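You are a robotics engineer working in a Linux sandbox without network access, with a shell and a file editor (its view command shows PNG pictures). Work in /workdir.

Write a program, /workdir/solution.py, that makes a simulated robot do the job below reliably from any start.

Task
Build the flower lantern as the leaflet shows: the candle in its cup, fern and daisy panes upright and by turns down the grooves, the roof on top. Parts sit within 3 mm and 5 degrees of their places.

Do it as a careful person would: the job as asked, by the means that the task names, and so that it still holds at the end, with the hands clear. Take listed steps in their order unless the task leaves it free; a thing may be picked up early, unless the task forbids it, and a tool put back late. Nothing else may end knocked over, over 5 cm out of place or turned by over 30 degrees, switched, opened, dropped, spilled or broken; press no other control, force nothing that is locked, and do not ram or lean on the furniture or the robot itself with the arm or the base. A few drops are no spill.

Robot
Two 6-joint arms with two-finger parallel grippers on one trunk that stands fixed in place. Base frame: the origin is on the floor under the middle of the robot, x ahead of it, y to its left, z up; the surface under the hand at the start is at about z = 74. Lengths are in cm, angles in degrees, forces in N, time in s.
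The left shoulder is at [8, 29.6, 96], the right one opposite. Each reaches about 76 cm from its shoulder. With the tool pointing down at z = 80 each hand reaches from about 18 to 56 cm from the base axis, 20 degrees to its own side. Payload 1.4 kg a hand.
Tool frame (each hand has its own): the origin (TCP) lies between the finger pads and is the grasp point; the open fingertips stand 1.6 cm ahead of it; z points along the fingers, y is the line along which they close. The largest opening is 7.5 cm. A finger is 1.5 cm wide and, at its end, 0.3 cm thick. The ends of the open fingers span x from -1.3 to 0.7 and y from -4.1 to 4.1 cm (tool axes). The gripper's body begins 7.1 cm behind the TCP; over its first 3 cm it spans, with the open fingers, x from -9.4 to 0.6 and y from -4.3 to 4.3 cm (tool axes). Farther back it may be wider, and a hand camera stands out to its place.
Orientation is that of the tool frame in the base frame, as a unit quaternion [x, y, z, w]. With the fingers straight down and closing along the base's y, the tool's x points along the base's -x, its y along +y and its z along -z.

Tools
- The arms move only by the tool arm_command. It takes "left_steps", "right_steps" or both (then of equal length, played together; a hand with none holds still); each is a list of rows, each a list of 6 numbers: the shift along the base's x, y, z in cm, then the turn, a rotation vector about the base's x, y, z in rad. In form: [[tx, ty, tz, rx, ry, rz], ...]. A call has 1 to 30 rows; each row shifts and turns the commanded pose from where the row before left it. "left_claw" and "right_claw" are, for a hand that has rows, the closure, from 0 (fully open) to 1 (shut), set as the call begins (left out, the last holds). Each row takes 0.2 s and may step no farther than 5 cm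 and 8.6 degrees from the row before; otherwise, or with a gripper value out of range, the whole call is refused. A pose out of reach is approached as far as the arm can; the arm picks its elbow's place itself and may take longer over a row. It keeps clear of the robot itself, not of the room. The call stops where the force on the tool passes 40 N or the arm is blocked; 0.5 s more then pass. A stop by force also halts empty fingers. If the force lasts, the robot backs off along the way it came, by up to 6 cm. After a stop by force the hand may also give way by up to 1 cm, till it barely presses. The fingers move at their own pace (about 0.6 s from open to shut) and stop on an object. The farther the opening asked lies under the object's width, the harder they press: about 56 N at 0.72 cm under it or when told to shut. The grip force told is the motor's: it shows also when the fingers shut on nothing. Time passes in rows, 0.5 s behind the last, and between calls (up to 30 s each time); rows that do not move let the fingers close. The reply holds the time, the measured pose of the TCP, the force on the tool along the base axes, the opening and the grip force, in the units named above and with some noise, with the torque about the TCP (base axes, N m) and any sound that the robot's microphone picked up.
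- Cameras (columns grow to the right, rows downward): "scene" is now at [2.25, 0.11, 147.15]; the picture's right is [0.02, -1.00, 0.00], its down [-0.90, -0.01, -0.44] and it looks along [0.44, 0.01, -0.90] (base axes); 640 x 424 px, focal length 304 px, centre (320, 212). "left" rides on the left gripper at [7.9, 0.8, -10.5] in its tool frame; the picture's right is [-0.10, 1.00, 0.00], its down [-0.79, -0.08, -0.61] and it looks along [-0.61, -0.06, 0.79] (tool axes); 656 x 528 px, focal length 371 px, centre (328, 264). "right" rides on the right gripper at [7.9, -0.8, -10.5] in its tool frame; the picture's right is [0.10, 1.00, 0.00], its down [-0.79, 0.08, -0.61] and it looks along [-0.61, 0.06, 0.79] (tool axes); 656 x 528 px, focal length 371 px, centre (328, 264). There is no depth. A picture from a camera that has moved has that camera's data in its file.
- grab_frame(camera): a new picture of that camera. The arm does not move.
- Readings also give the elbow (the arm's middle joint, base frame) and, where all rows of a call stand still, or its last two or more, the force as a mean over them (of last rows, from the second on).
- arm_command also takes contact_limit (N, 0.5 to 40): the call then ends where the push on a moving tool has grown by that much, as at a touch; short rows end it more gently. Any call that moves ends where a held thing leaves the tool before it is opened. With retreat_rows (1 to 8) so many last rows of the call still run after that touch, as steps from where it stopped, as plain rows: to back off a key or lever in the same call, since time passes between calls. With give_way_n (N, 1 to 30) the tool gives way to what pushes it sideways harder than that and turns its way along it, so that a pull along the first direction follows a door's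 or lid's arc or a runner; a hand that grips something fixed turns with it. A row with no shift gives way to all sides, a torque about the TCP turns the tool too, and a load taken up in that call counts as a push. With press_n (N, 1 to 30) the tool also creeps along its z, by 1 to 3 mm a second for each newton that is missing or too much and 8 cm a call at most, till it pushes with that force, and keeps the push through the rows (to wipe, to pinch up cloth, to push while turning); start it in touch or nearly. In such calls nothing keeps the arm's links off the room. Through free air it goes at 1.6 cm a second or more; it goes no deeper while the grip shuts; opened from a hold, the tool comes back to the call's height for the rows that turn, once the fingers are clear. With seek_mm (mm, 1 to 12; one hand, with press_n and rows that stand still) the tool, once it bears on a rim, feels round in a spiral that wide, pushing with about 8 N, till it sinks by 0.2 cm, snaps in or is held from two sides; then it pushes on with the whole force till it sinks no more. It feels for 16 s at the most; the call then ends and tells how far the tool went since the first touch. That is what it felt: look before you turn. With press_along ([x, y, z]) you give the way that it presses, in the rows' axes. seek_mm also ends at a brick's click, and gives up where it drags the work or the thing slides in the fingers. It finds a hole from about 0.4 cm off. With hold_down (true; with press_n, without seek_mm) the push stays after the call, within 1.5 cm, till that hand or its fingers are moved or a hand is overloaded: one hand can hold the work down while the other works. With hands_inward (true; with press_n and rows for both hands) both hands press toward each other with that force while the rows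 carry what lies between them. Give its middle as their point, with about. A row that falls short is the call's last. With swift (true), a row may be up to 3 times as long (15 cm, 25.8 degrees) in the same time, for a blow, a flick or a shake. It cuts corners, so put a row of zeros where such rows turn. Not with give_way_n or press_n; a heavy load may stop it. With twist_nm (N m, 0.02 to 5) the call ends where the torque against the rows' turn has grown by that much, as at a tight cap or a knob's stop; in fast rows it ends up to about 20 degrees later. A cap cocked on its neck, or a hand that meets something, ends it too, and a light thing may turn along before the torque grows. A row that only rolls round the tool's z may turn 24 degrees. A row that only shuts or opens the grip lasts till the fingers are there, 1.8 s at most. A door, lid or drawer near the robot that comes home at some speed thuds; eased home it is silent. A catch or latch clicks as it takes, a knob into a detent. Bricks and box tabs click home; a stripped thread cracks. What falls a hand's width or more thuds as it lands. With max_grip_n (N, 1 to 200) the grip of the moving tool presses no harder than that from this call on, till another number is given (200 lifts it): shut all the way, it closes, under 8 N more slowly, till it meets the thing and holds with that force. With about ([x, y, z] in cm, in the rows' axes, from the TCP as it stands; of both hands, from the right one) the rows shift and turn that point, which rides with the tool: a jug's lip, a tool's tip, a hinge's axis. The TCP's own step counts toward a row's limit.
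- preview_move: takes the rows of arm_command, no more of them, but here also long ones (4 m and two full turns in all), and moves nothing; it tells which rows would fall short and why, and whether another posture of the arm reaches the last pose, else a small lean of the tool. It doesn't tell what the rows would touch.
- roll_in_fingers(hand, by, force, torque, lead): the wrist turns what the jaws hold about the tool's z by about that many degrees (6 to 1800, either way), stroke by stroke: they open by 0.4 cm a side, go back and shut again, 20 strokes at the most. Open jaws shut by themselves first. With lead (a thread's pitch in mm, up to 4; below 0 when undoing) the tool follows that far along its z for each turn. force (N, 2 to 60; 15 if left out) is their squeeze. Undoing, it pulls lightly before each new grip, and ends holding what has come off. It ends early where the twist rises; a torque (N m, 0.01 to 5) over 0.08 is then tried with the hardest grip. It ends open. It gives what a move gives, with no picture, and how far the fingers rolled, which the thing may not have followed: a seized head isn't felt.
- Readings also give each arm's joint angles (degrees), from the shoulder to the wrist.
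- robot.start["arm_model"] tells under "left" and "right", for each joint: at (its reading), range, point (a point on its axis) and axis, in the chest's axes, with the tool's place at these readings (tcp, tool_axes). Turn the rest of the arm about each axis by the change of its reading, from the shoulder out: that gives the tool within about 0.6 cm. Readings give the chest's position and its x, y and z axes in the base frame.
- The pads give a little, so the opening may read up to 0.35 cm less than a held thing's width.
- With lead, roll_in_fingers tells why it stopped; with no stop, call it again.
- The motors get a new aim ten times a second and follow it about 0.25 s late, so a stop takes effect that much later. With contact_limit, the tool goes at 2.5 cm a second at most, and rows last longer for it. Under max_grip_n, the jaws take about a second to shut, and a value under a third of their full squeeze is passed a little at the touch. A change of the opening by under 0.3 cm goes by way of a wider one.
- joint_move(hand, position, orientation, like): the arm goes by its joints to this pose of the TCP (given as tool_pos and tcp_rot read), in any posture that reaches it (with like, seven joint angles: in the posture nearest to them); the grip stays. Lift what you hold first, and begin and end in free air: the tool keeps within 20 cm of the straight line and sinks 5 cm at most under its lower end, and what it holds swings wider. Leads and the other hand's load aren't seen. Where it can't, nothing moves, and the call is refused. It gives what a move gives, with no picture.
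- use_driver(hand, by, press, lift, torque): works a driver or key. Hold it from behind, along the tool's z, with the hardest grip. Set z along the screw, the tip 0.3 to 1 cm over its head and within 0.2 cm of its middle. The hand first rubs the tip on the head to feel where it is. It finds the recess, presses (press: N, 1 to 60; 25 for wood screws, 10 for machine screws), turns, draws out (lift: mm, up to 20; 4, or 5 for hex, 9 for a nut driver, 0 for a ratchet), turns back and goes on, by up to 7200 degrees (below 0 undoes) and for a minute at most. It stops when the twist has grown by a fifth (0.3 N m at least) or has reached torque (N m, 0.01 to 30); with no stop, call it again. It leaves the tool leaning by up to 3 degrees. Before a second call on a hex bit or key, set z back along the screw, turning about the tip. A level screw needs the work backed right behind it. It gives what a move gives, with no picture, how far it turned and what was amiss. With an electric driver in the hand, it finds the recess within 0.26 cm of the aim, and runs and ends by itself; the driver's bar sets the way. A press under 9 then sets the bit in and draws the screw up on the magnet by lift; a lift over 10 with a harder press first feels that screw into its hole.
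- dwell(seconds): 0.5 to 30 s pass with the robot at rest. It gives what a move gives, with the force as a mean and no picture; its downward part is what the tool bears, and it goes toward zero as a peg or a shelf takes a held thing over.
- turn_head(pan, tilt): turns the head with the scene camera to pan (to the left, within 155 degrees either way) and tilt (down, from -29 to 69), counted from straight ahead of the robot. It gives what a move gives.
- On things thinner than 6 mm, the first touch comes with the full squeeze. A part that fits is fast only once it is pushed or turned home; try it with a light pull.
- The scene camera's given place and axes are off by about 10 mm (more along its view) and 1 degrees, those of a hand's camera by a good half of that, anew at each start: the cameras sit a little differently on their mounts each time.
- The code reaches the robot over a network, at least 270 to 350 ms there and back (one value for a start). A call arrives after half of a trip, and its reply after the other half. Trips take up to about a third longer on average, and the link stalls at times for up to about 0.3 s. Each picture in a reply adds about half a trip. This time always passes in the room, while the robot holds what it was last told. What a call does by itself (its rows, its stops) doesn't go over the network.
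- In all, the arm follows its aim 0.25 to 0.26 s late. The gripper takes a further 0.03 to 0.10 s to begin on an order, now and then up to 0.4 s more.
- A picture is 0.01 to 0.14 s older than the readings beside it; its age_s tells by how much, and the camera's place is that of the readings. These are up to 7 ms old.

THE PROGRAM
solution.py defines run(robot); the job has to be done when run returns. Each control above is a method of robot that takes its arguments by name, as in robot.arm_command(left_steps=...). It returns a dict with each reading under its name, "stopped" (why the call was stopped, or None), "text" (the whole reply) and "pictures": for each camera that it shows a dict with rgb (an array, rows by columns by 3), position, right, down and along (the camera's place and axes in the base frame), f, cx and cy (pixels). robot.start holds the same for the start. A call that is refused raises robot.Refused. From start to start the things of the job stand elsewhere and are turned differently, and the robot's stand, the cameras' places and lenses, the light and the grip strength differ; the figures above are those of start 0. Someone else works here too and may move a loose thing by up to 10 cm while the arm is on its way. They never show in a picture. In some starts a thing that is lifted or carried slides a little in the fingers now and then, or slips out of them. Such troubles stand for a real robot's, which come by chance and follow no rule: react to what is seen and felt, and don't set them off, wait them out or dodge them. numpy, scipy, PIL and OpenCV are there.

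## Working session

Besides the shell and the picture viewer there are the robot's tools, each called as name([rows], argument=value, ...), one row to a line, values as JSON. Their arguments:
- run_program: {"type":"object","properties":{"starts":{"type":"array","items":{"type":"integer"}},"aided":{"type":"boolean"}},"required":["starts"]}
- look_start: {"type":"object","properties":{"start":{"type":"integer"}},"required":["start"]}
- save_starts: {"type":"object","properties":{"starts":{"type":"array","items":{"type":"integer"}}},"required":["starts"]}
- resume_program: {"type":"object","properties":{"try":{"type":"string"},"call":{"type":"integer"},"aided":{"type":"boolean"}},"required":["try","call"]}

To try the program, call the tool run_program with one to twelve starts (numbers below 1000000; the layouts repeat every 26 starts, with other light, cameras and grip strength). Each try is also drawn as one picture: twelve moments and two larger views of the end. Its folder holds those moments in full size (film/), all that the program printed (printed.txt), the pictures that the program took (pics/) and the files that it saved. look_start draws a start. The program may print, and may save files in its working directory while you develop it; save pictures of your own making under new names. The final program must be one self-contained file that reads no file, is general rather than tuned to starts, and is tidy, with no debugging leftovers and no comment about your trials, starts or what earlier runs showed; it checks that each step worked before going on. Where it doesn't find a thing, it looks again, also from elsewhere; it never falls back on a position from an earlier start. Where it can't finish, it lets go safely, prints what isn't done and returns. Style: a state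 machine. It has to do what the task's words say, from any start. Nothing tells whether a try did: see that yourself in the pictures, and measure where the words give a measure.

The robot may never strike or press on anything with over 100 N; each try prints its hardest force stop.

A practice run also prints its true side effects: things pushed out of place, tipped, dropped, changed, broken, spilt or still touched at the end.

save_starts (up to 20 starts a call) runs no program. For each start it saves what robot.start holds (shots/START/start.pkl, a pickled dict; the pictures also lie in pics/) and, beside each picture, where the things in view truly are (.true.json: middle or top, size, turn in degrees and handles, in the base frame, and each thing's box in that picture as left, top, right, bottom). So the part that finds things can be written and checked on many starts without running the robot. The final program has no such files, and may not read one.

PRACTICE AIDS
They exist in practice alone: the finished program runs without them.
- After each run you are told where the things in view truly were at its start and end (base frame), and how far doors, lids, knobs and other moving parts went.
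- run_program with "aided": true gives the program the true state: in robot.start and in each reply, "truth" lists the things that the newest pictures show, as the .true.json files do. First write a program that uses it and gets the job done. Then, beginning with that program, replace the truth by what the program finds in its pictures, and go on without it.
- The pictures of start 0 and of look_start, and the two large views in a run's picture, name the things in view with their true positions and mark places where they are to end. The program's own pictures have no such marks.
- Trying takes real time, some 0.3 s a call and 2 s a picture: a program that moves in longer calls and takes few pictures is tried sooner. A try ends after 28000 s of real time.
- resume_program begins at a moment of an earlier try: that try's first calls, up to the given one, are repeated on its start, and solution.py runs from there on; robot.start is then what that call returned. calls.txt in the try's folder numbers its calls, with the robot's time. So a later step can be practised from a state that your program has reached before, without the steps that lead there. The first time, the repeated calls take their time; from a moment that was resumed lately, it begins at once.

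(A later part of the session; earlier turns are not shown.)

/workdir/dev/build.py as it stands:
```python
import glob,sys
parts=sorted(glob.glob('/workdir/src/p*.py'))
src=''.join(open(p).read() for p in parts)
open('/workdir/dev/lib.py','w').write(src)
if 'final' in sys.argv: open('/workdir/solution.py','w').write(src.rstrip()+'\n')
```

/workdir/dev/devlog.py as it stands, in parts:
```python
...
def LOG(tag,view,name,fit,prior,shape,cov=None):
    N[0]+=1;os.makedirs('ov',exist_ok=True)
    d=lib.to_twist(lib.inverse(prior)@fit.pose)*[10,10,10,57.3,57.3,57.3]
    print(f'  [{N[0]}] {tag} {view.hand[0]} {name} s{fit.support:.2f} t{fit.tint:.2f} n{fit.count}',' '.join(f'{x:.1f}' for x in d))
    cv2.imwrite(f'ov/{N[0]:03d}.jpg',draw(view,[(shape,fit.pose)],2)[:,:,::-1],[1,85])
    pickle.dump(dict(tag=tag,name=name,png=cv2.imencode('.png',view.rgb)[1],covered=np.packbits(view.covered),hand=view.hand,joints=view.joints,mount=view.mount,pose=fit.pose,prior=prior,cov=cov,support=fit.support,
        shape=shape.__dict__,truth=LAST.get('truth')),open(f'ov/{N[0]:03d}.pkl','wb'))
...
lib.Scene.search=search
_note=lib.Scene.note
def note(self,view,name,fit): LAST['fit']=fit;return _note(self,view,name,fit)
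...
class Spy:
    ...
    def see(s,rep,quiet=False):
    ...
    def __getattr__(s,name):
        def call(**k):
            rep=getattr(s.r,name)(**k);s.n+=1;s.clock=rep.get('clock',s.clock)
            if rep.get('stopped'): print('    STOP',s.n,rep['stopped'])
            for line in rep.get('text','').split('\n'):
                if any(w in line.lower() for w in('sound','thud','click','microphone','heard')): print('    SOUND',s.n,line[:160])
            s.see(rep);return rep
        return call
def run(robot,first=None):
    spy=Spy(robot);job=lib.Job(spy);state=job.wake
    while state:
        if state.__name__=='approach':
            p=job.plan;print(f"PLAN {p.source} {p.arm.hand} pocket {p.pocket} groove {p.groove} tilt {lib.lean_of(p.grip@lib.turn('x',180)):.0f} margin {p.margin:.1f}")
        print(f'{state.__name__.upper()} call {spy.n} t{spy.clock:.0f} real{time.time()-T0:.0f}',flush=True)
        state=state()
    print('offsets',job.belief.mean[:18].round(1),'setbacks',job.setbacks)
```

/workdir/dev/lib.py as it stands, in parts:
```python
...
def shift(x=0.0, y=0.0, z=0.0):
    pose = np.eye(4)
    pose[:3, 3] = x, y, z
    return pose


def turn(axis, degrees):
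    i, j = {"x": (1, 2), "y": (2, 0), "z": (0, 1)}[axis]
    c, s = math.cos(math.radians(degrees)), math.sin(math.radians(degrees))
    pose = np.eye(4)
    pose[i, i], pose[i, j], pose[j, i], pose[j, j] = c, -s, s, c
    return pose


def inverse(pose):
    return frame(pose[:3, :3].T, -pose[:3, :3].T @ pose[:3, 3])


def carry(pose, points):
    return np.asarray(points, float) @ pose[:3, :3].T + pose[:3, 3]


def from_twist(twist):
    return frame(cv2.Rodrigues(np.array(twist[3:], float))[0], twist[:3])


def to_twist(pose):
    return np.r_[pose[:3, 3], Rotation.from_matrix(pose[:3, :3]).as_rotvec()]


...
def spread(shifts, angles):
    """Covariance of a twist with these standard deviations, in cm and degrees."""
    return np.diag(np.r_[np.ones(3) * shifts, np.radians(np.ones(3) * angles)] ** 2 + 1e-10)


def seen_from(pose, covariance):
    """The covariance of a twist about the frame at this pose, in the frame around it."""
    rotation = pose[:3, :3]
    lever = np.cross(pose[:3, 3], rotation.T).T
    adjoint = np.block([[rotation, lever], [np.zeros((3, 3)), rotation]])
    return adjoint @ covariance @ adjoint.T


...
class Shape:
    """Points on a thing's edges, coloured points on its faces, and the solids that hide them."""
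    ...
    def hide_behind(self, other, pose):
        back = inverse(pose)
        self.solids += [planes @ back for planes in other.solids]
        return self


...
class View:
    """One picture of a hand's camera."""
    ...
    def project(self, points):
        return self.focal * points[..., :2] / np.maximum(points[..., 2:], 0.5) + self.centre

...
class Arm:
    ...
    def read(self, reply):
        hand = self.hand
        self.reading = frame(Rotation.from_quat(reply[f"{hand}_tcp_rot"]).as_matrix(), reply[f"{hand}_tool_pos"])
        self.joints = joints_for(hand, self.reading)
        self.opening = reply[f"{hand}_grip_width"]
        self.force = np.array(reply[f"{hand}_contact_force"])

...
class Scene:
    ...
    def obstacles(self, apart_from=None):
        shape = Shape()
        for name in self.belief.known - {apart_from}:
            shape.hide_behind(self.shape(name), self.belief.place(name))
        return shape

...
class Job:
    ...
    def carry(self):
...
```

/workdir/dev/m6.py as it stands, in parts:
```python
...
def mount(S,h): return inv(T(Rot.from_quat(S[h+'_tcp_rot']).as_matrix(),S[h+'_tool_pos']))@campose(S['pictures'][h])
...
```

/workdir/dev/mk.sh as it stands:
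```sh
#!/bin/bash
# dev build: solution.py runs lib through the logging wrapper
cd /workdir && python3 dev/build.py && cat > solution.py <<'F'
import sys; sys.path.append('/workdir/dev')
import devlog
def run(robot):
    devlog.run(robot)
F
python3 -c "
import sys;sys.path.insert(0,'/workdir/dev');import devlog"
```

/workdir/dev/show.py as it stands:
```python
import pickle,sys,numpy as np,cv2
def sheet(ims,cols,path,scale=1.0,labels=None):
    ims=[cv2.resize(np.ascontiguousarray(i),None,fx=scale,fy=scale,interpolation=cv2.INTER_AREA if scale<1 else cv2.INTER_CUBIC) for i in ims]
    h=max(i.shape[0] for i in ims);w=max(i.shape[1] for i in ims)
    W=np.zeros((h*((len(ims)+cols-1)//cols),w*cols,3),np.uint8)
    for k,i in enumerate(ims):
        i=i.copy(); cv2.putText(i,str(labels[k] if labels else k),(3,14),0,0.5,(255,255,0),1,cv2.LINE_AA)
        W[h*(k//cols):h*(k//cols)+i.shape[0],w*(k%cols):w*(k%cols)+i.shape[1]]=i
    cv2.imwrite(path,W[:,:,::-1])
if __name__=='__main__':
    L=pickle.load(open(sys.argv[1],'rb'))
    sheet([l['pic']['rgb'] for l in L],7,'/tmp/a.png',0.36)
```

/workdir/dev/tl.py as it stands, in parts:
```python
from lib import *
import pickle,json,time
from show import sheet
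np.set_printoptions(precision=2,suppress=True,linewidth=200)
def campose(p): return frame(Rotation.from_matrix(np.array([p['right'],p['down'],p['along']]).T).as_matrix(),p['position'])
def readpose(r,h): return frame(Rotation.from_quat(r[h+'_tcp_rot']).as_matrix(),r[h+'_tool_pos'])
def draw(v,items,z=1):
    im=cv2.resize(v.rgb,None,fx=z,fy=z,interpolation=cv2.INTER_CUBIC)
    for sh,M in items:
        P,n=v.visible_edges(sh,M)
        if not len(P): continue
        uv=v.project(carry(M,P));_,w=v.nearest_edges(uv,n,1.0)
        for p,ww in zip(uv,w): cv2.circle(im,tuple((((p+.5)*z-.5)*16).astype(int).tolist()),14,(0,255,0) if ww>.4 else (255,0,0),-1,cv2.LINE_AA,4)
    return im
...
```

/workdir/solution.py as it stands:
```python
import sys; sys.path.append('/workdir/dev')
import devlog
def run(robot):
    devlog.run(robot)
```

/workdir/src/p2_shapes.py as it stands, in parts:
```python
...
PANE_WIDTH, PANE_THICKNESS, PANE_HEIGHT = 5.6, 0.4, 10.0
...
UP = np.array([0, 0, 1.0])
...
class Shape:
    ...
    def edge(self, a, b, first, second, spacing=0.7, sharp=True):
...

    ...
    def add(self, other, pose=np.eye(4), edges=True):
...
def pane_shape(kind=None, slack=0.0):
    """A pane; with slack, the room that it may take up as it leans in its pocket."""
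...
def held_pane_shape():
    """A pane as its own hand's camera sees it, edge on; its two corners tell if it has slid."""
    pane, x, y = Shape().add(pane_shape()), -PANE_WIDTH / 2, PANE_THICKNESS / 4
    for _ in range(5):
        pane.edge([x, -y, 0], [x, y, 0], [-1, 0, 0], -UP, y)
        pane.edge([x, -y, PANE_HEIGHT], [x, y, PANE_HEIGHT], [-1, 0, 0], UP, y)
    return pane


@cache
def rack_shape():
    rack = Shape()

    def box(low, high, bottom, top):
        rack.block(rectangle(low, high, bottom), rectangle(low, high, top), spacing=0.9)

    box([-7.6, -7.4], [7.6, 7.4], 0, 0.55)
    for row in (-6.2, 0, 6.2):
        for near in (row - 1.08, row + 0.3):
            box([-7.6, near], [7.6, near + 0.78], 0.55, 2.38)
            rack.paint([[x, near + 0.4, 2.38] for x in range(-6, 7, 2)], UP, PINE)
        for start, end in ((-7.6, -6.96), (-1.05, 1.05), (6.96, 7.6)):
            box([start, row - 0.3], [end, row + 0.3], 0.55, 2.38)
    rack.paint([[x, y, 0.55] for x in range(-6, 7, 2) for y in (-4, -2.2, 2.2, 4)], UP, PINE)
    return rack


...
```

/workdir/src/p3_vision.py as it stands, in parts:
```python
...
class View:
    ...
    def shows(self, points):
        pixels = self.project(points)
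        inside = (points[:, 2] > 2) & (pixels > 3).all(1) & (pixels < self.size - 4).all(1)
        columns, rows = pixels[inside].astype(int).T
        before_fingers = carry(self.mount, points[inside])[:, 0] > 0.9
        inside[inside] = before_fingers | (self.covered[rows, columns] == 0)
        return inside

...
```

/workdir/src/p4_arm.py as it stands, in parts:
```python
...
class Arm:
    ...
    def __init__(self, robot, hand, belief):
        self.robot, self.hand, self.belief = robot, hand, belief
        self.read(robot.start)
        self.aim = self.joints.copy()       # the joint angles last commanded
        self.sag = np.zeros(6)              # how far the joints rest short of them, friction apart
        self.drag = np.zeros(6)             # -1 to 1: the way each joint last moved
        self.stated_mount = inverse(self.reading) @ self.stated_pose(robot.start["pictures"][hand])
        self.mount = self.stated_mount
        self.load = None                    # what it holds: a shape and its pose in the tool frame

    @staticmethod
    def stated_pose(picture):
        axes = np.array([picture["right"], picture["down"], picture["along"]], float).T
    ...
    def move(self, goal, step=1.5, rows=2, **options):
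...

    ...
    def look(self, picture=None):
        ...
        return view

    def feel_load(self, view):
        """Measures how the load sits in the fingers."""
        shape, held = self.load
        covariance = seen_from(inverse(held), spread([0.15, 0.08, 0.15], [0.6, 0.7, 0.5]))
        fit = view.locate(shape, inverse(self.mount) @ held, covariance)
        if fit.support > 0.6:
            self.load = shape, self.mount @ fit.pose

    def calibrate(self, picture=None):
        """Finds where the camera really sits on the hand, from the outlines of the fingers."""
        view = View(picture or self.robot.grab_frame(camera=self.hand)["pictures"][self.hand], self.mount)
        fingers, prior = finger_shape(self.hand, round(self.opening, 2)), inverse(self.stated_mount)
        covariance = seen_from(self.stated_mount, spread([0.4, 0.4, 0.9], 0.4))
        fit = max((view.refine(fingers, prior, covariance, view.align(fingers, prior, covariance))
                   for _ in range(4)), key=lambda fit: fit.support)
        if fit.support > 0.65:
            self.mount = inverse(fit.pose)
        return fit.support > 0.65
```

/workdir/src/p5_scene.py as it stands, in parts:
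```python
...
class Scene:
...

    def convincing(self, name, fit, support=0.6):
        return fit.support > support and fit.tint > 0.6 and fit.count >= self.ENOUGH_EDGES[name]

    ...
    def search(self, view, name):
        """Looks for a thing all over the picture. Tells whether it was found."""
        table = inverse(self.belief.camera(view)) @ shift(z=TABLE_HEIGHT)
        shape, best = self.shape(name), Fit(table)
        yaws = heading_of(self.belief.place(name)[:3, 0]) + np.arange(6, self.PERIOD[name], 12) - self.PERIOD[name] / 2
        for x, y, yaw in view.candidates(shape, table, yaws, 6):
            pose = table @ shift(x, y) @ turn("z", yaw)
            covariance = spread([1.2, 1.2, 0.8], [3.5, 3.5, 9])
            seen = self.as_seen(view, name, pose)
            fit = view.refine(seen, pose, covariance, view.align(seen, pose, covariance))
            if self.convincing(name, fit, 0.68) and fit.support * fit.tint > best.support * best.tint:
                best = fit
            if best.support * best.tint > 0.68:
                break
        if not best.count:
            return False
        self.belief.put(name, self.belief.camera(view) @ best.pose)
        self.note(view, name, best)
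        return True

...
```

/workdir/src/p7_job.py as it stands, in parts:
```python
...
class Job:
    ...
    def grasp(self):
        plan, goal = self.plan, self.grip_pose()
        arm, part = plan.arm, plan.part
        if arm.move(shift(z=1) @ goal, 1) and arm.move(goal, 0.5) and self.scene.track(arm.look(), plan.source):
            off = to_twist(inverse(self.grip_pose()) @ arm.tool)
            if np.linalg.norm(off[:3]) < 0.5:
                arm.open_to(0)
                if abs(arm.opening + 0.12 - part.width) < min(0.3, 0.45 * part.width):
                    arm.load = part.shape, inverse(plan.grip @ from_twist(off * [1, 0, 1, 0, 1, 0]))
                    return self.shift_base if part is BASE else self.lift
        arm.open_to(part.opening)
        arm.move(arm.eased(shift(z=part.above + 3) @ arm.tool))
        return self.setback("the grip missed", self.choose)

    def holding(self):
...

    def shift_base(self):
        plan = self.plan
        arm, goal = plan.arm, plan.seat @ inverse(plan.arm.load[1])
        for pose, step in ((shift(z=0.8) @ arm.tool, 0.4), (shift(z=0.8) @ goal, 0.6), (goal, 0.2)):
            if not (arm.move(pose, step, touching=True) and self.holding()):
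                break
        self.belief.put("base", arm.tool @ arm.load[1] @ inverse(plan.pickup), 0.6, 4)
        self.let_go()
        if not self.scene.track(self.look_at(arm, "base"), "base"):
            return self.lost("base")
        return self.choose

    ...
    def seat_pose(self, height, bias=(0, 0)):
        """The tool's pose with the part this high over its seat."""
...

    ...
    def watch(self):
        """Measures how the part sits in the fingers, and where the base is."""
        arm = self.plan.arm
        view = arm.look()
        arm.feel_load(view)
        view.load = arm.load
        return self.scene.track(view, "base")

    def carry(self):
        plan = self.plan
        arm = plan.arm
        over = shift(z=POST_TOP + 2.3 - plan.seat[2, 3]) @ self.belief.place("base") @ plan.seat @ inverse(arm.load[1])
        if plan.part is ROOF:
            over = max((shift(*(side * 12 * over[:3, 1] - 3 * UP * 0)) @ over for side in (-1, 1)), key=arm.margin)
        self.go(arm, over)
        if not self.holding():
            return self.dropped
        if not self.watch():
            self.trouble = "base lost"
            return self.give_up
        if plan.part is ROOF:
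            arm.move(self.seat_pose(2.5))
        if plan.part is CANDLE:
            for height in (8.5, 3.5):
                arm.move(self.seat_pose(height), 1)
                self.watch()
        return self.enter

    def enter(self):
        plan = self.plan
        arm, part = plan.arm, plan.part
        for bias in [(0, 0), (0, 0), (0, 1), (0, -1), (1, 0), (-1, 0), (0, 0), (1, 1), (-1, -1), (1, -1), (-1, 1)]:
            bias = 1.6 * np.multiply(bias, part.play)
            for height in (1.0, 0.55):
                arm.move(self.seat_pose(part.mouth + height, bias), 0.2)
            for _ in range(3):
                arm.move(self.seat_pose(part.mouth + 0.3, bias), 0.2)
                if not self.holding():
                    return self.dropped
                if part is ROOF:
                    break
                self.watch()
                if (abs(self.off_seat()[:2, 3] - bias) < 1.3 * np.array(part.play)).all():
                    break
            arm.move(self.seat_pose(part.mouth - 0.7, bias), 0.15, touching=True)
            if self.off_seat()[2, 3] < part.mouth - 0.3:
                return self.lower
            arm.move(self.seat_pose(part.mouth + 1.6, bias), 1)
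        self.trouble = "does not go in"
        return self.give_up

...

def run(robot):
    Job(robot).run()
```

View /tmp/a.png

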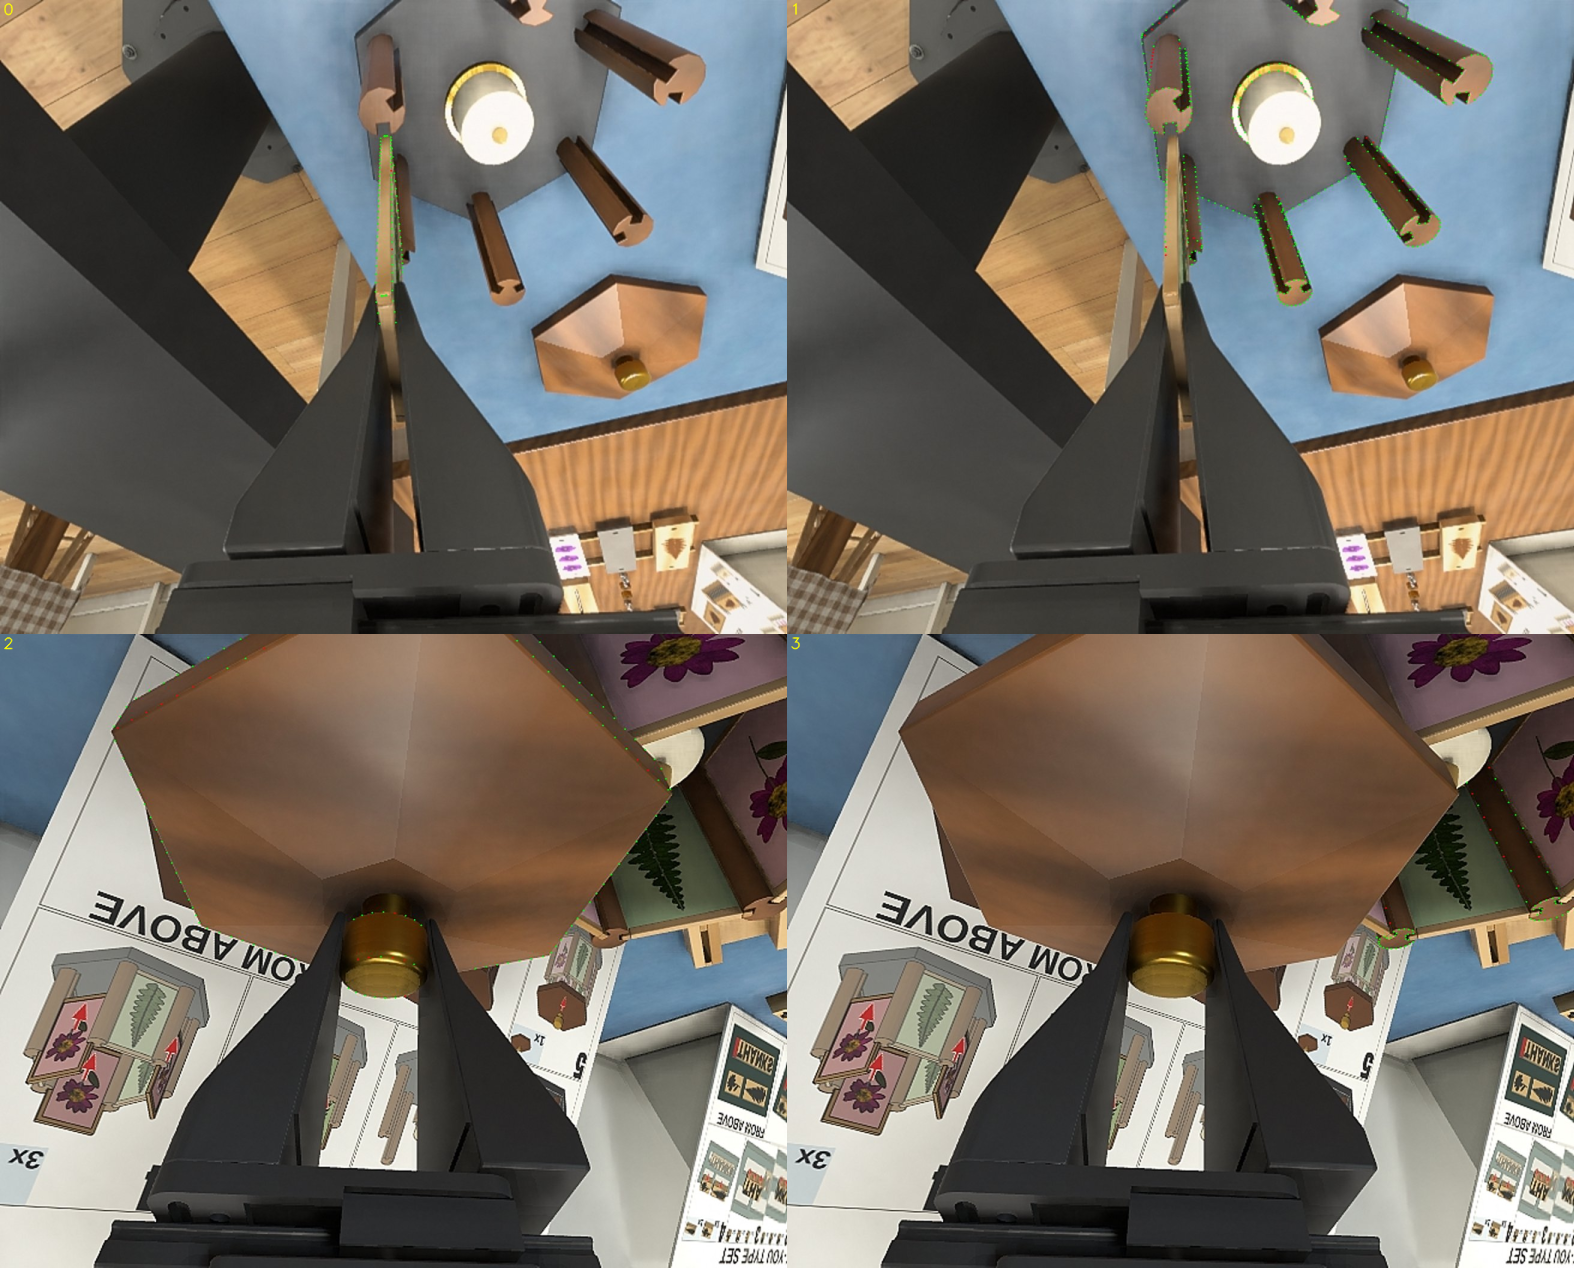

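```bash
cd /workdir && cat > dev/ovl.py <<'E'
from tl import *
def load(run,k):
    d=pickle.load(open(f'/workdir/runs/{run}/ov/{k:03d}.pkl','rb'))
    v=View(dict(rgb=cv2.imdecode(d['png'],1),f=371.2,cx=328,cy=264),d['mount'])
    v.covered=np.unpackbits(d['covered']).reshape(528,656);v.hand=d['hand'];v.joints=d['joints'];v.load=None
    sh=Shape();sh.__dict__.update(d['shape']);d['shape']=sh
    return v,d
def fits(run,tag):
    import re
    return [(int(m[1]),m[2]) for m in re.finditer(r'\[(\d+)\] '+tag+r' (.*)',open(f'/workdir/runs/{run}/'+('log.txt' if __import__('os').path.exists(f'/workdir/runs/{run}/log.txt') else 'printed.txt')).read())]
E
cd dev; python3 - <<'E'
from ovl import *
ims=[]
L=[('010_start7',76),('010_start7',96)]+[('010_start3',k) for k,_ in fits('010_start3','feel_load')[4::6]][:4]
for r,k in L:
    v,d=load(r,k);c=v.project(carry(d['pose'],[[-2.8,0,10]]))[0].astype(int)
    ims.append(v.rgb[max(0,c[1]-190):c[1]+130,c[0]-35:c[0]+35]);print(r,k,v.mount[:3,3])
sheet(ims,6,'/tmp/a.png',3.2)
E
```

```text
010_start7 76 [ 7.8   0.92 -9.51]
010_start7 96 [ 7.8   0.92 -9.51]
010_start3 35 [  8.23  -0.59 -10.03]
010_start3 52 [  7.46   0.08 -10.13]
010_start3 74 [  7.46   0.08 -10.13]
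010_start3 96 [  7.46   0.08 -10.13]
```

View /tmp/a.png

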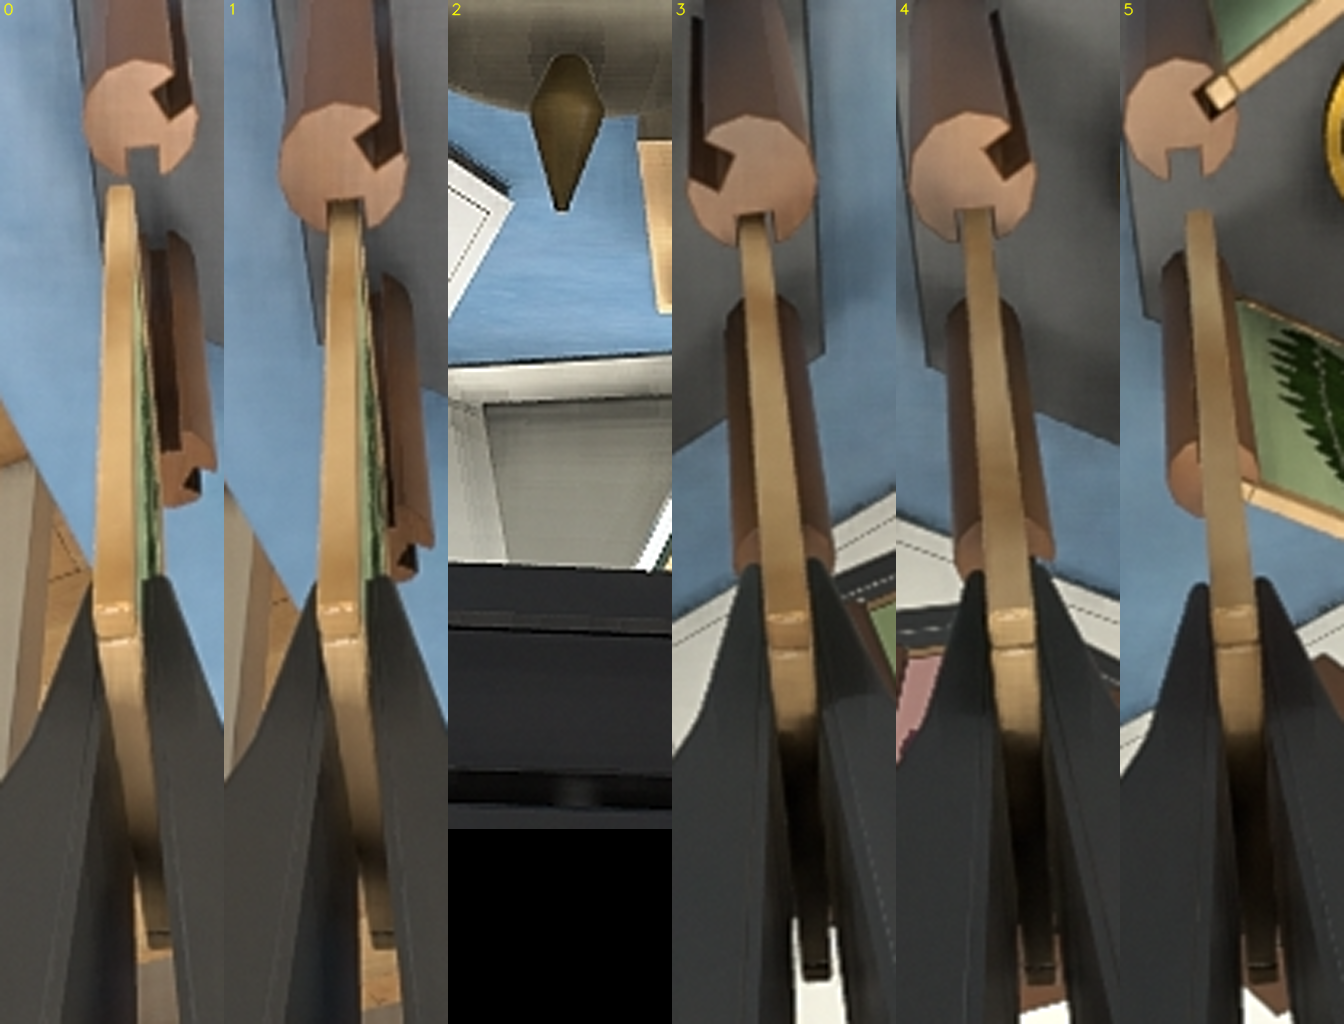

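```bash
cd /workdir/dev; python3 - <<'E'
from ovl import *
rows=[]
for r in('010_start3','010_start7'):
  for k,_ in fits(r,'feel_load'):
    v,d=load(r,k)
    if abs(d['shape'].edges[:,0,2].max()-10)>.01 or (r[-1]=='7' and k%5): continue
    xs=np.arange(-3.6,3.6,.01);best=None
    prof=0
    for y in(-.08,0,.08):
        P=np.c_[xs,0*xs+y,0*xs+10];px=v.project(carry(d['pose'],P)).astype(np.float32)
        prof=prof+cv2.remap(v.rgb.astype(np.float32),px[None],None,cv2.INTER_CUBIC)[0]/3
    rows.append(np.repeat(prof[None],18,0))
im=np.vstack(rows).clip(0,255);im=(255*(im/255)**.6).astype(np.uint8)
im=cv2.resize(im,None,fx=2,fy=1)
for x in(-2.8,-2.4,2.4,2.8): im[::6,int((x+3.6)*200)]=(255,0,0)
cv2.imwrite('/tmp/a.png',im[:,:,::-1]);print(len(rows))
E
```

```text
25
```

View /tmp/a.png

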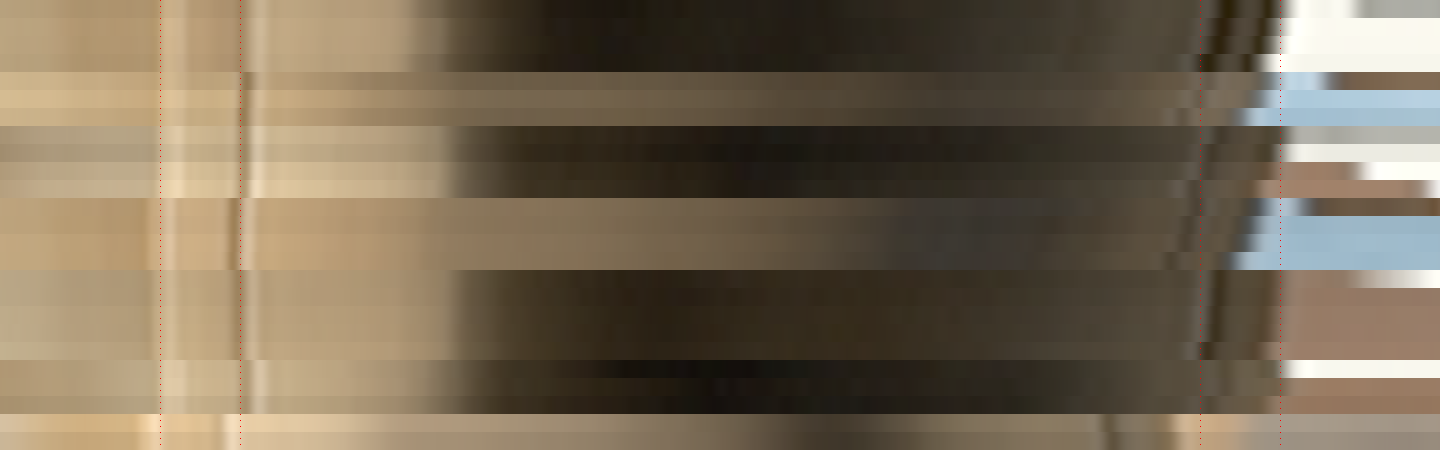

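```bash
cd /workdir && cat > dev/ed.py <<'E'
def ed(p,*pairs):
    p='/workdir/'+p;s=open(p).read()
    for a,b in zip(pairs[::2],pairs[1::2]):
        assert s.count(a)==1,(p,s.count(a),a)
        s=s.replace(a,b)
    open(p,'w').write(s)
def cut(p,start,end,new):
    """replace from start (inclusive) up to end (exclusive)"""
    p='/workdir/'+p;s=open(p).read()
    assert s.count(start)==1,(s.count(start),start)
    i=s.index(start);j=s.index(end,i+1) if end else len(s)
    open(p,'w').write(s[:i]+new+s[j:])
E
cd dev && python3 - <<'E'
from ed import *
cut('src/p2_shapes.py','''    """A pane as its own hand's''','''@cache
def rack_shape''','''    """A pane as its own hand's camera sees it, edge on. The lines across it tell if it has slid."""
    pane, x, y = Shape().add(pane_shape()), PANE_WIDTH / 2, PANE_THICKNESS / 4
    lines = [(-x, 0, [-1, 0, 0]), (-x, PANE_HEIGHT, UP), (0.44 - x, PANE_HEIGHT, UP), (x, PANE_HEIGHT, UP)]
    for along, z, normal in 3 * lines + 2 * lines[::3]:
        pane.edge([along, -y, z], [along, y, z], normal, normal, y)
    return pane


''')
ed('src/p3_vision.py','''        before_fingers = carry(self.mount, points[inside])[:, 0] > 0.9
        inside[inside] = before_fingers | (self.covered[rows, columns] == 0)
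''','''        x, y, z = carry(self.mount, points[inside]).T
        before_fingers, between_fingers = x > 0.9, (abs(y) < 0.14) & (abs(z) < 3)
        inside[inside] = before_fingers | between_fingers | (self.covered[rows, columns] == 0)
''')
cut('src/p4_arm.py','    def feel_load','    def calibrate','''    def take(self, shape, held):
        """Notes what the fingers have shut on, and measures how it sits in them."""
        covariance = seen_from(shift(*inverse(held)[:3, 3]), spread([0.15, 0.05, 0.08], [0.4, 0.3, 0.4]))
        view, prior = self.look(), inverse(self.mount) @ held
        fit = max((view.refine(shape, prior, covariance, prior @ shift(x=x)) for x in (0, -0.2, 0.2)),
                  key=lambda fit: fit.support)
        self.gripped = self.mount @ fit.pose if fit.support > 0.5 else held
        self.load = shape, self.gripped

    def check_load(self, view):
        """Measures how the load sits now: it may have slid down and swung about the pads."""
        shape, held = self.load
        prior, pads = inverse(self.mount) @ self.gripped, shift(*inverse(self.gripped)[:3, 3])
        covariance = seen_from(pads, spread([0.12, 0.06, 0.4], [0.5, 2.5, 0.4]))

        def fit_from(drop, swing):
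            start = inverse(self.mount) @ held @ pads @ shift(z=-drop) @ turn("y", swing) @ inverse(pads)
            return view.refine(shape, prior, covariance, start)

        def score(fit):
            slide = to_twist(inverse(held @ pads) @ self.mount @ fit.pose @ pads)
            return fit.support - 0.015 * np.linalg.norm(slide / [0.15, 0.1, 0.4, 0.02, 0.03, 0.02])

        fit = max(itertools.starmap(fit_from, itertools.product((0, 0.3, 0.6, 0.9, 1.2), (0, -2.5, 2.5, -5, 5))), key=score)
        if fit.support > 0.55:
            self.load = shape, self.mount @ fit.pose
        return fit.support > 0.55

''')
ed('src/p4_arm.py','''in the tool frame

    @staticmethod''','''in the tool frame
        self.gripped = None                 # that pose as the fingers shut

    @staticmethod''')
ed('src/p5_scene.py','fit.count >= self.ENOUGH_EDGES[name]','fit.count >= edges * self.ENOUGH_EDGES[name]','def convincing(self, name, fit, support=0.6):','def convincing(self, name, fit, support=0.6, edges=0.6):',
 'if self.convincing(name, fit, 0.68) and fit.support *','if self.convincing(name, fit, 0.68, 1) and fit.support *')
ed('src/p7_job.py','arm.load = part.shape, inverse(plan.grip @ from_twist(off * [1, 0, 1, 0, 1, 0]))','arm.take(part.shape, inverse(plan.grip @ from_twist(off * [1, 0, 1, 0, 1, 0])))',
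'arm.feel_load(view)','arm.check_load(view)',
'''        for pose, step in ((shift(z=0.8) @ arm.tool, 0.4), (shift(z=0.8) @ goal, 0.6), (goal, 0.2)):
            if not (arm.move(pose, step, touching=True) and self.holding()):
                break
''','''        unloaded = arm.sag.copy()
        for pose in (shift(z=3) @ arm.tool, shift(z=3) @ goal, shift(z=2) @ goal):
            if not (arm.move(pose, 0.6) and self.holding()):
                break
        else:
            arm.sag = unloaded
            arm.move(shift(z=0.1) @ goal, 0.2, touching=True)
''',
'''            over = max((shift(*(side * 12 * over[:3, 1] - 3 * UP * 0)) @ over for side in (-1, 1)), key=arm.margin)
''','''            over = max((over @ shift(y=13 * side) for side in (-1, 1)), key=arm.margin)
''',
'''        arm, part = plan.arm, plan.part
        for bias in [''','''        arm, part, sag = plan.arm, plan.part, plan.arm.sag.copy()
        for bias in [''',
'''            arm.move(self.seat_pose(part.mouth + 1.6, bias), 1)
''','''            arm.sag = sag.copy()
            arm.move(self.seat_pose(part.mouth + 1.6, bias), 1)
''')
ed('dev/devlog.py','''_note=lib''','''def wrapload(name):
    f=getattr(lib.Arm,name)
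    def g(self,*a):
        old=self.load[1] if self.load else a[1];V=[];rf=lib.View.refine
        def refine(v,*x,**k): fit=rf(v,*x,**k);V.append((v,fit));return fit
        lib.View.refine=refine
        try: r=f(self,*a)
        finally: lib.View.refine=rf
        now=lib.inverse(self.mount)@self.load[1];v,fit=min(V,key=lambda o:abs(o[1].pose-now).sum())
        LOG(name,v,'',fit,lib.inverse(self.mount)@old,self.load[0],self.gripped);return r
    setattr(lib.Arm,name,g)
wrapload('take');wrapload('check_load')
_note=lib''',
'''def run(robot,first=None):
''','''def run(robot):
    import traceback
    out=sys.stdout;sys.stdout=open('log.txt','w',buffering=1)
    try: run2(robot)
    except Exception: traceback.print_exc(file=sys.stdout);print(traceback.format_exc()[-600:],file=out)
    finally:
        sys.stdout=out
        for l in open('log.txt'):
            if l[0].isalpha() and not l.split()[0].isupper() and not l.startswith('offsets'): print(l.rstrip()[:100])
def run2(robot):
''',
'''            s.see(rep);return rep''','''            s.see(rep)
            if name=='arm_command' and 'truth' in rep:
                h='left' if 'left_steps' in k else 'right';TR.append((s.n,s.clock,h,rep[h+'_tool_pos'],rep[h+'_tcp_rot'],rep[h+'_grip_width'],rep[h+'_contact_force'],LAST.get('truth')));pickle.dump(TR,open('trace.pkl','wb'))
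            return rep''','N=[0];','TR=[];N=[0];')
E
./mk.sh; python3 - <<'E'
import sys;sys.path.insert(0,'/workdir/dev')
from ovl import *
# offline: slide case
class A(Arm):
    def __init__(s): pass
for r,k0,ks in(('010_start7',76,(76,78,84,96)),('010_start3',35+17,(52,54,56))):
    v,d=load(r,k0);a=A();a.mount=v.mount;a.gripped=v.mount@d['prior'];a.load=(held_pane_shape(),a.gripped)
    for k in ks:
        v,d=load(r,k);t=time.time();ok=a.check_load(v);print(r,k,d['tag'],ok,to_twist(inverse(a.gripped)@a.load[1])*[10,10,10,57,57,57],time.time()-t)
E
```

```text
010_start7 76 feel_load True [-1.21 -0.02 -6.63 -0.03  1.14 -0.27] 0.707960844039917
010_start7 78 feel_load True [-1.05 -0.07 -6.68 -0.08  1.08 -0.21] 0.7731227874755859
010_start7 84 feel_load True [-0.94 -0.12 -6.74 -0.09  1.05 -0.28] 0.7605302333831787
010_start7 96 feel_load True [ 1.37 -0.16 -7.82 -0.01  0.34 -0.14] 0.7599465847015381
010_start3 52 feel_load True [ 0.75 -0.04 -0.46 -0.02 -0.18 -0.02] 0.6912021636962891
010_start3 54 track False [ 0.75 -0.04 -0.46 -0.02 -0.18 -0.02] 0.766364574432373
010_start3 56 track True [-0.85  0.51 -2.63  0.04  1.1   0.  ] 0.8337910175323486
```

```bash
cd /workdir/dev && python3 - <<'E'
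from ed import *
ed('src/p4_arm.py','def check_load(self, view):','def check_load(self, view, others):',
'''        shape, held = self.load
        prior, pads''','''        shape, held = self.load
        seen = Shape().add(shape).hide_behind(others, inverse(self.tool @ held))
        prior, pads''','return view.refine(shape, prior, covariance, start)','return view.refine(seen, prior, covariance, start)')
ed('src/p7_job.py','arm.check_load(view)','arm.check_load(view, self.scene.obstacles())')
E
./mk.sh
```

```text
(no output)
```

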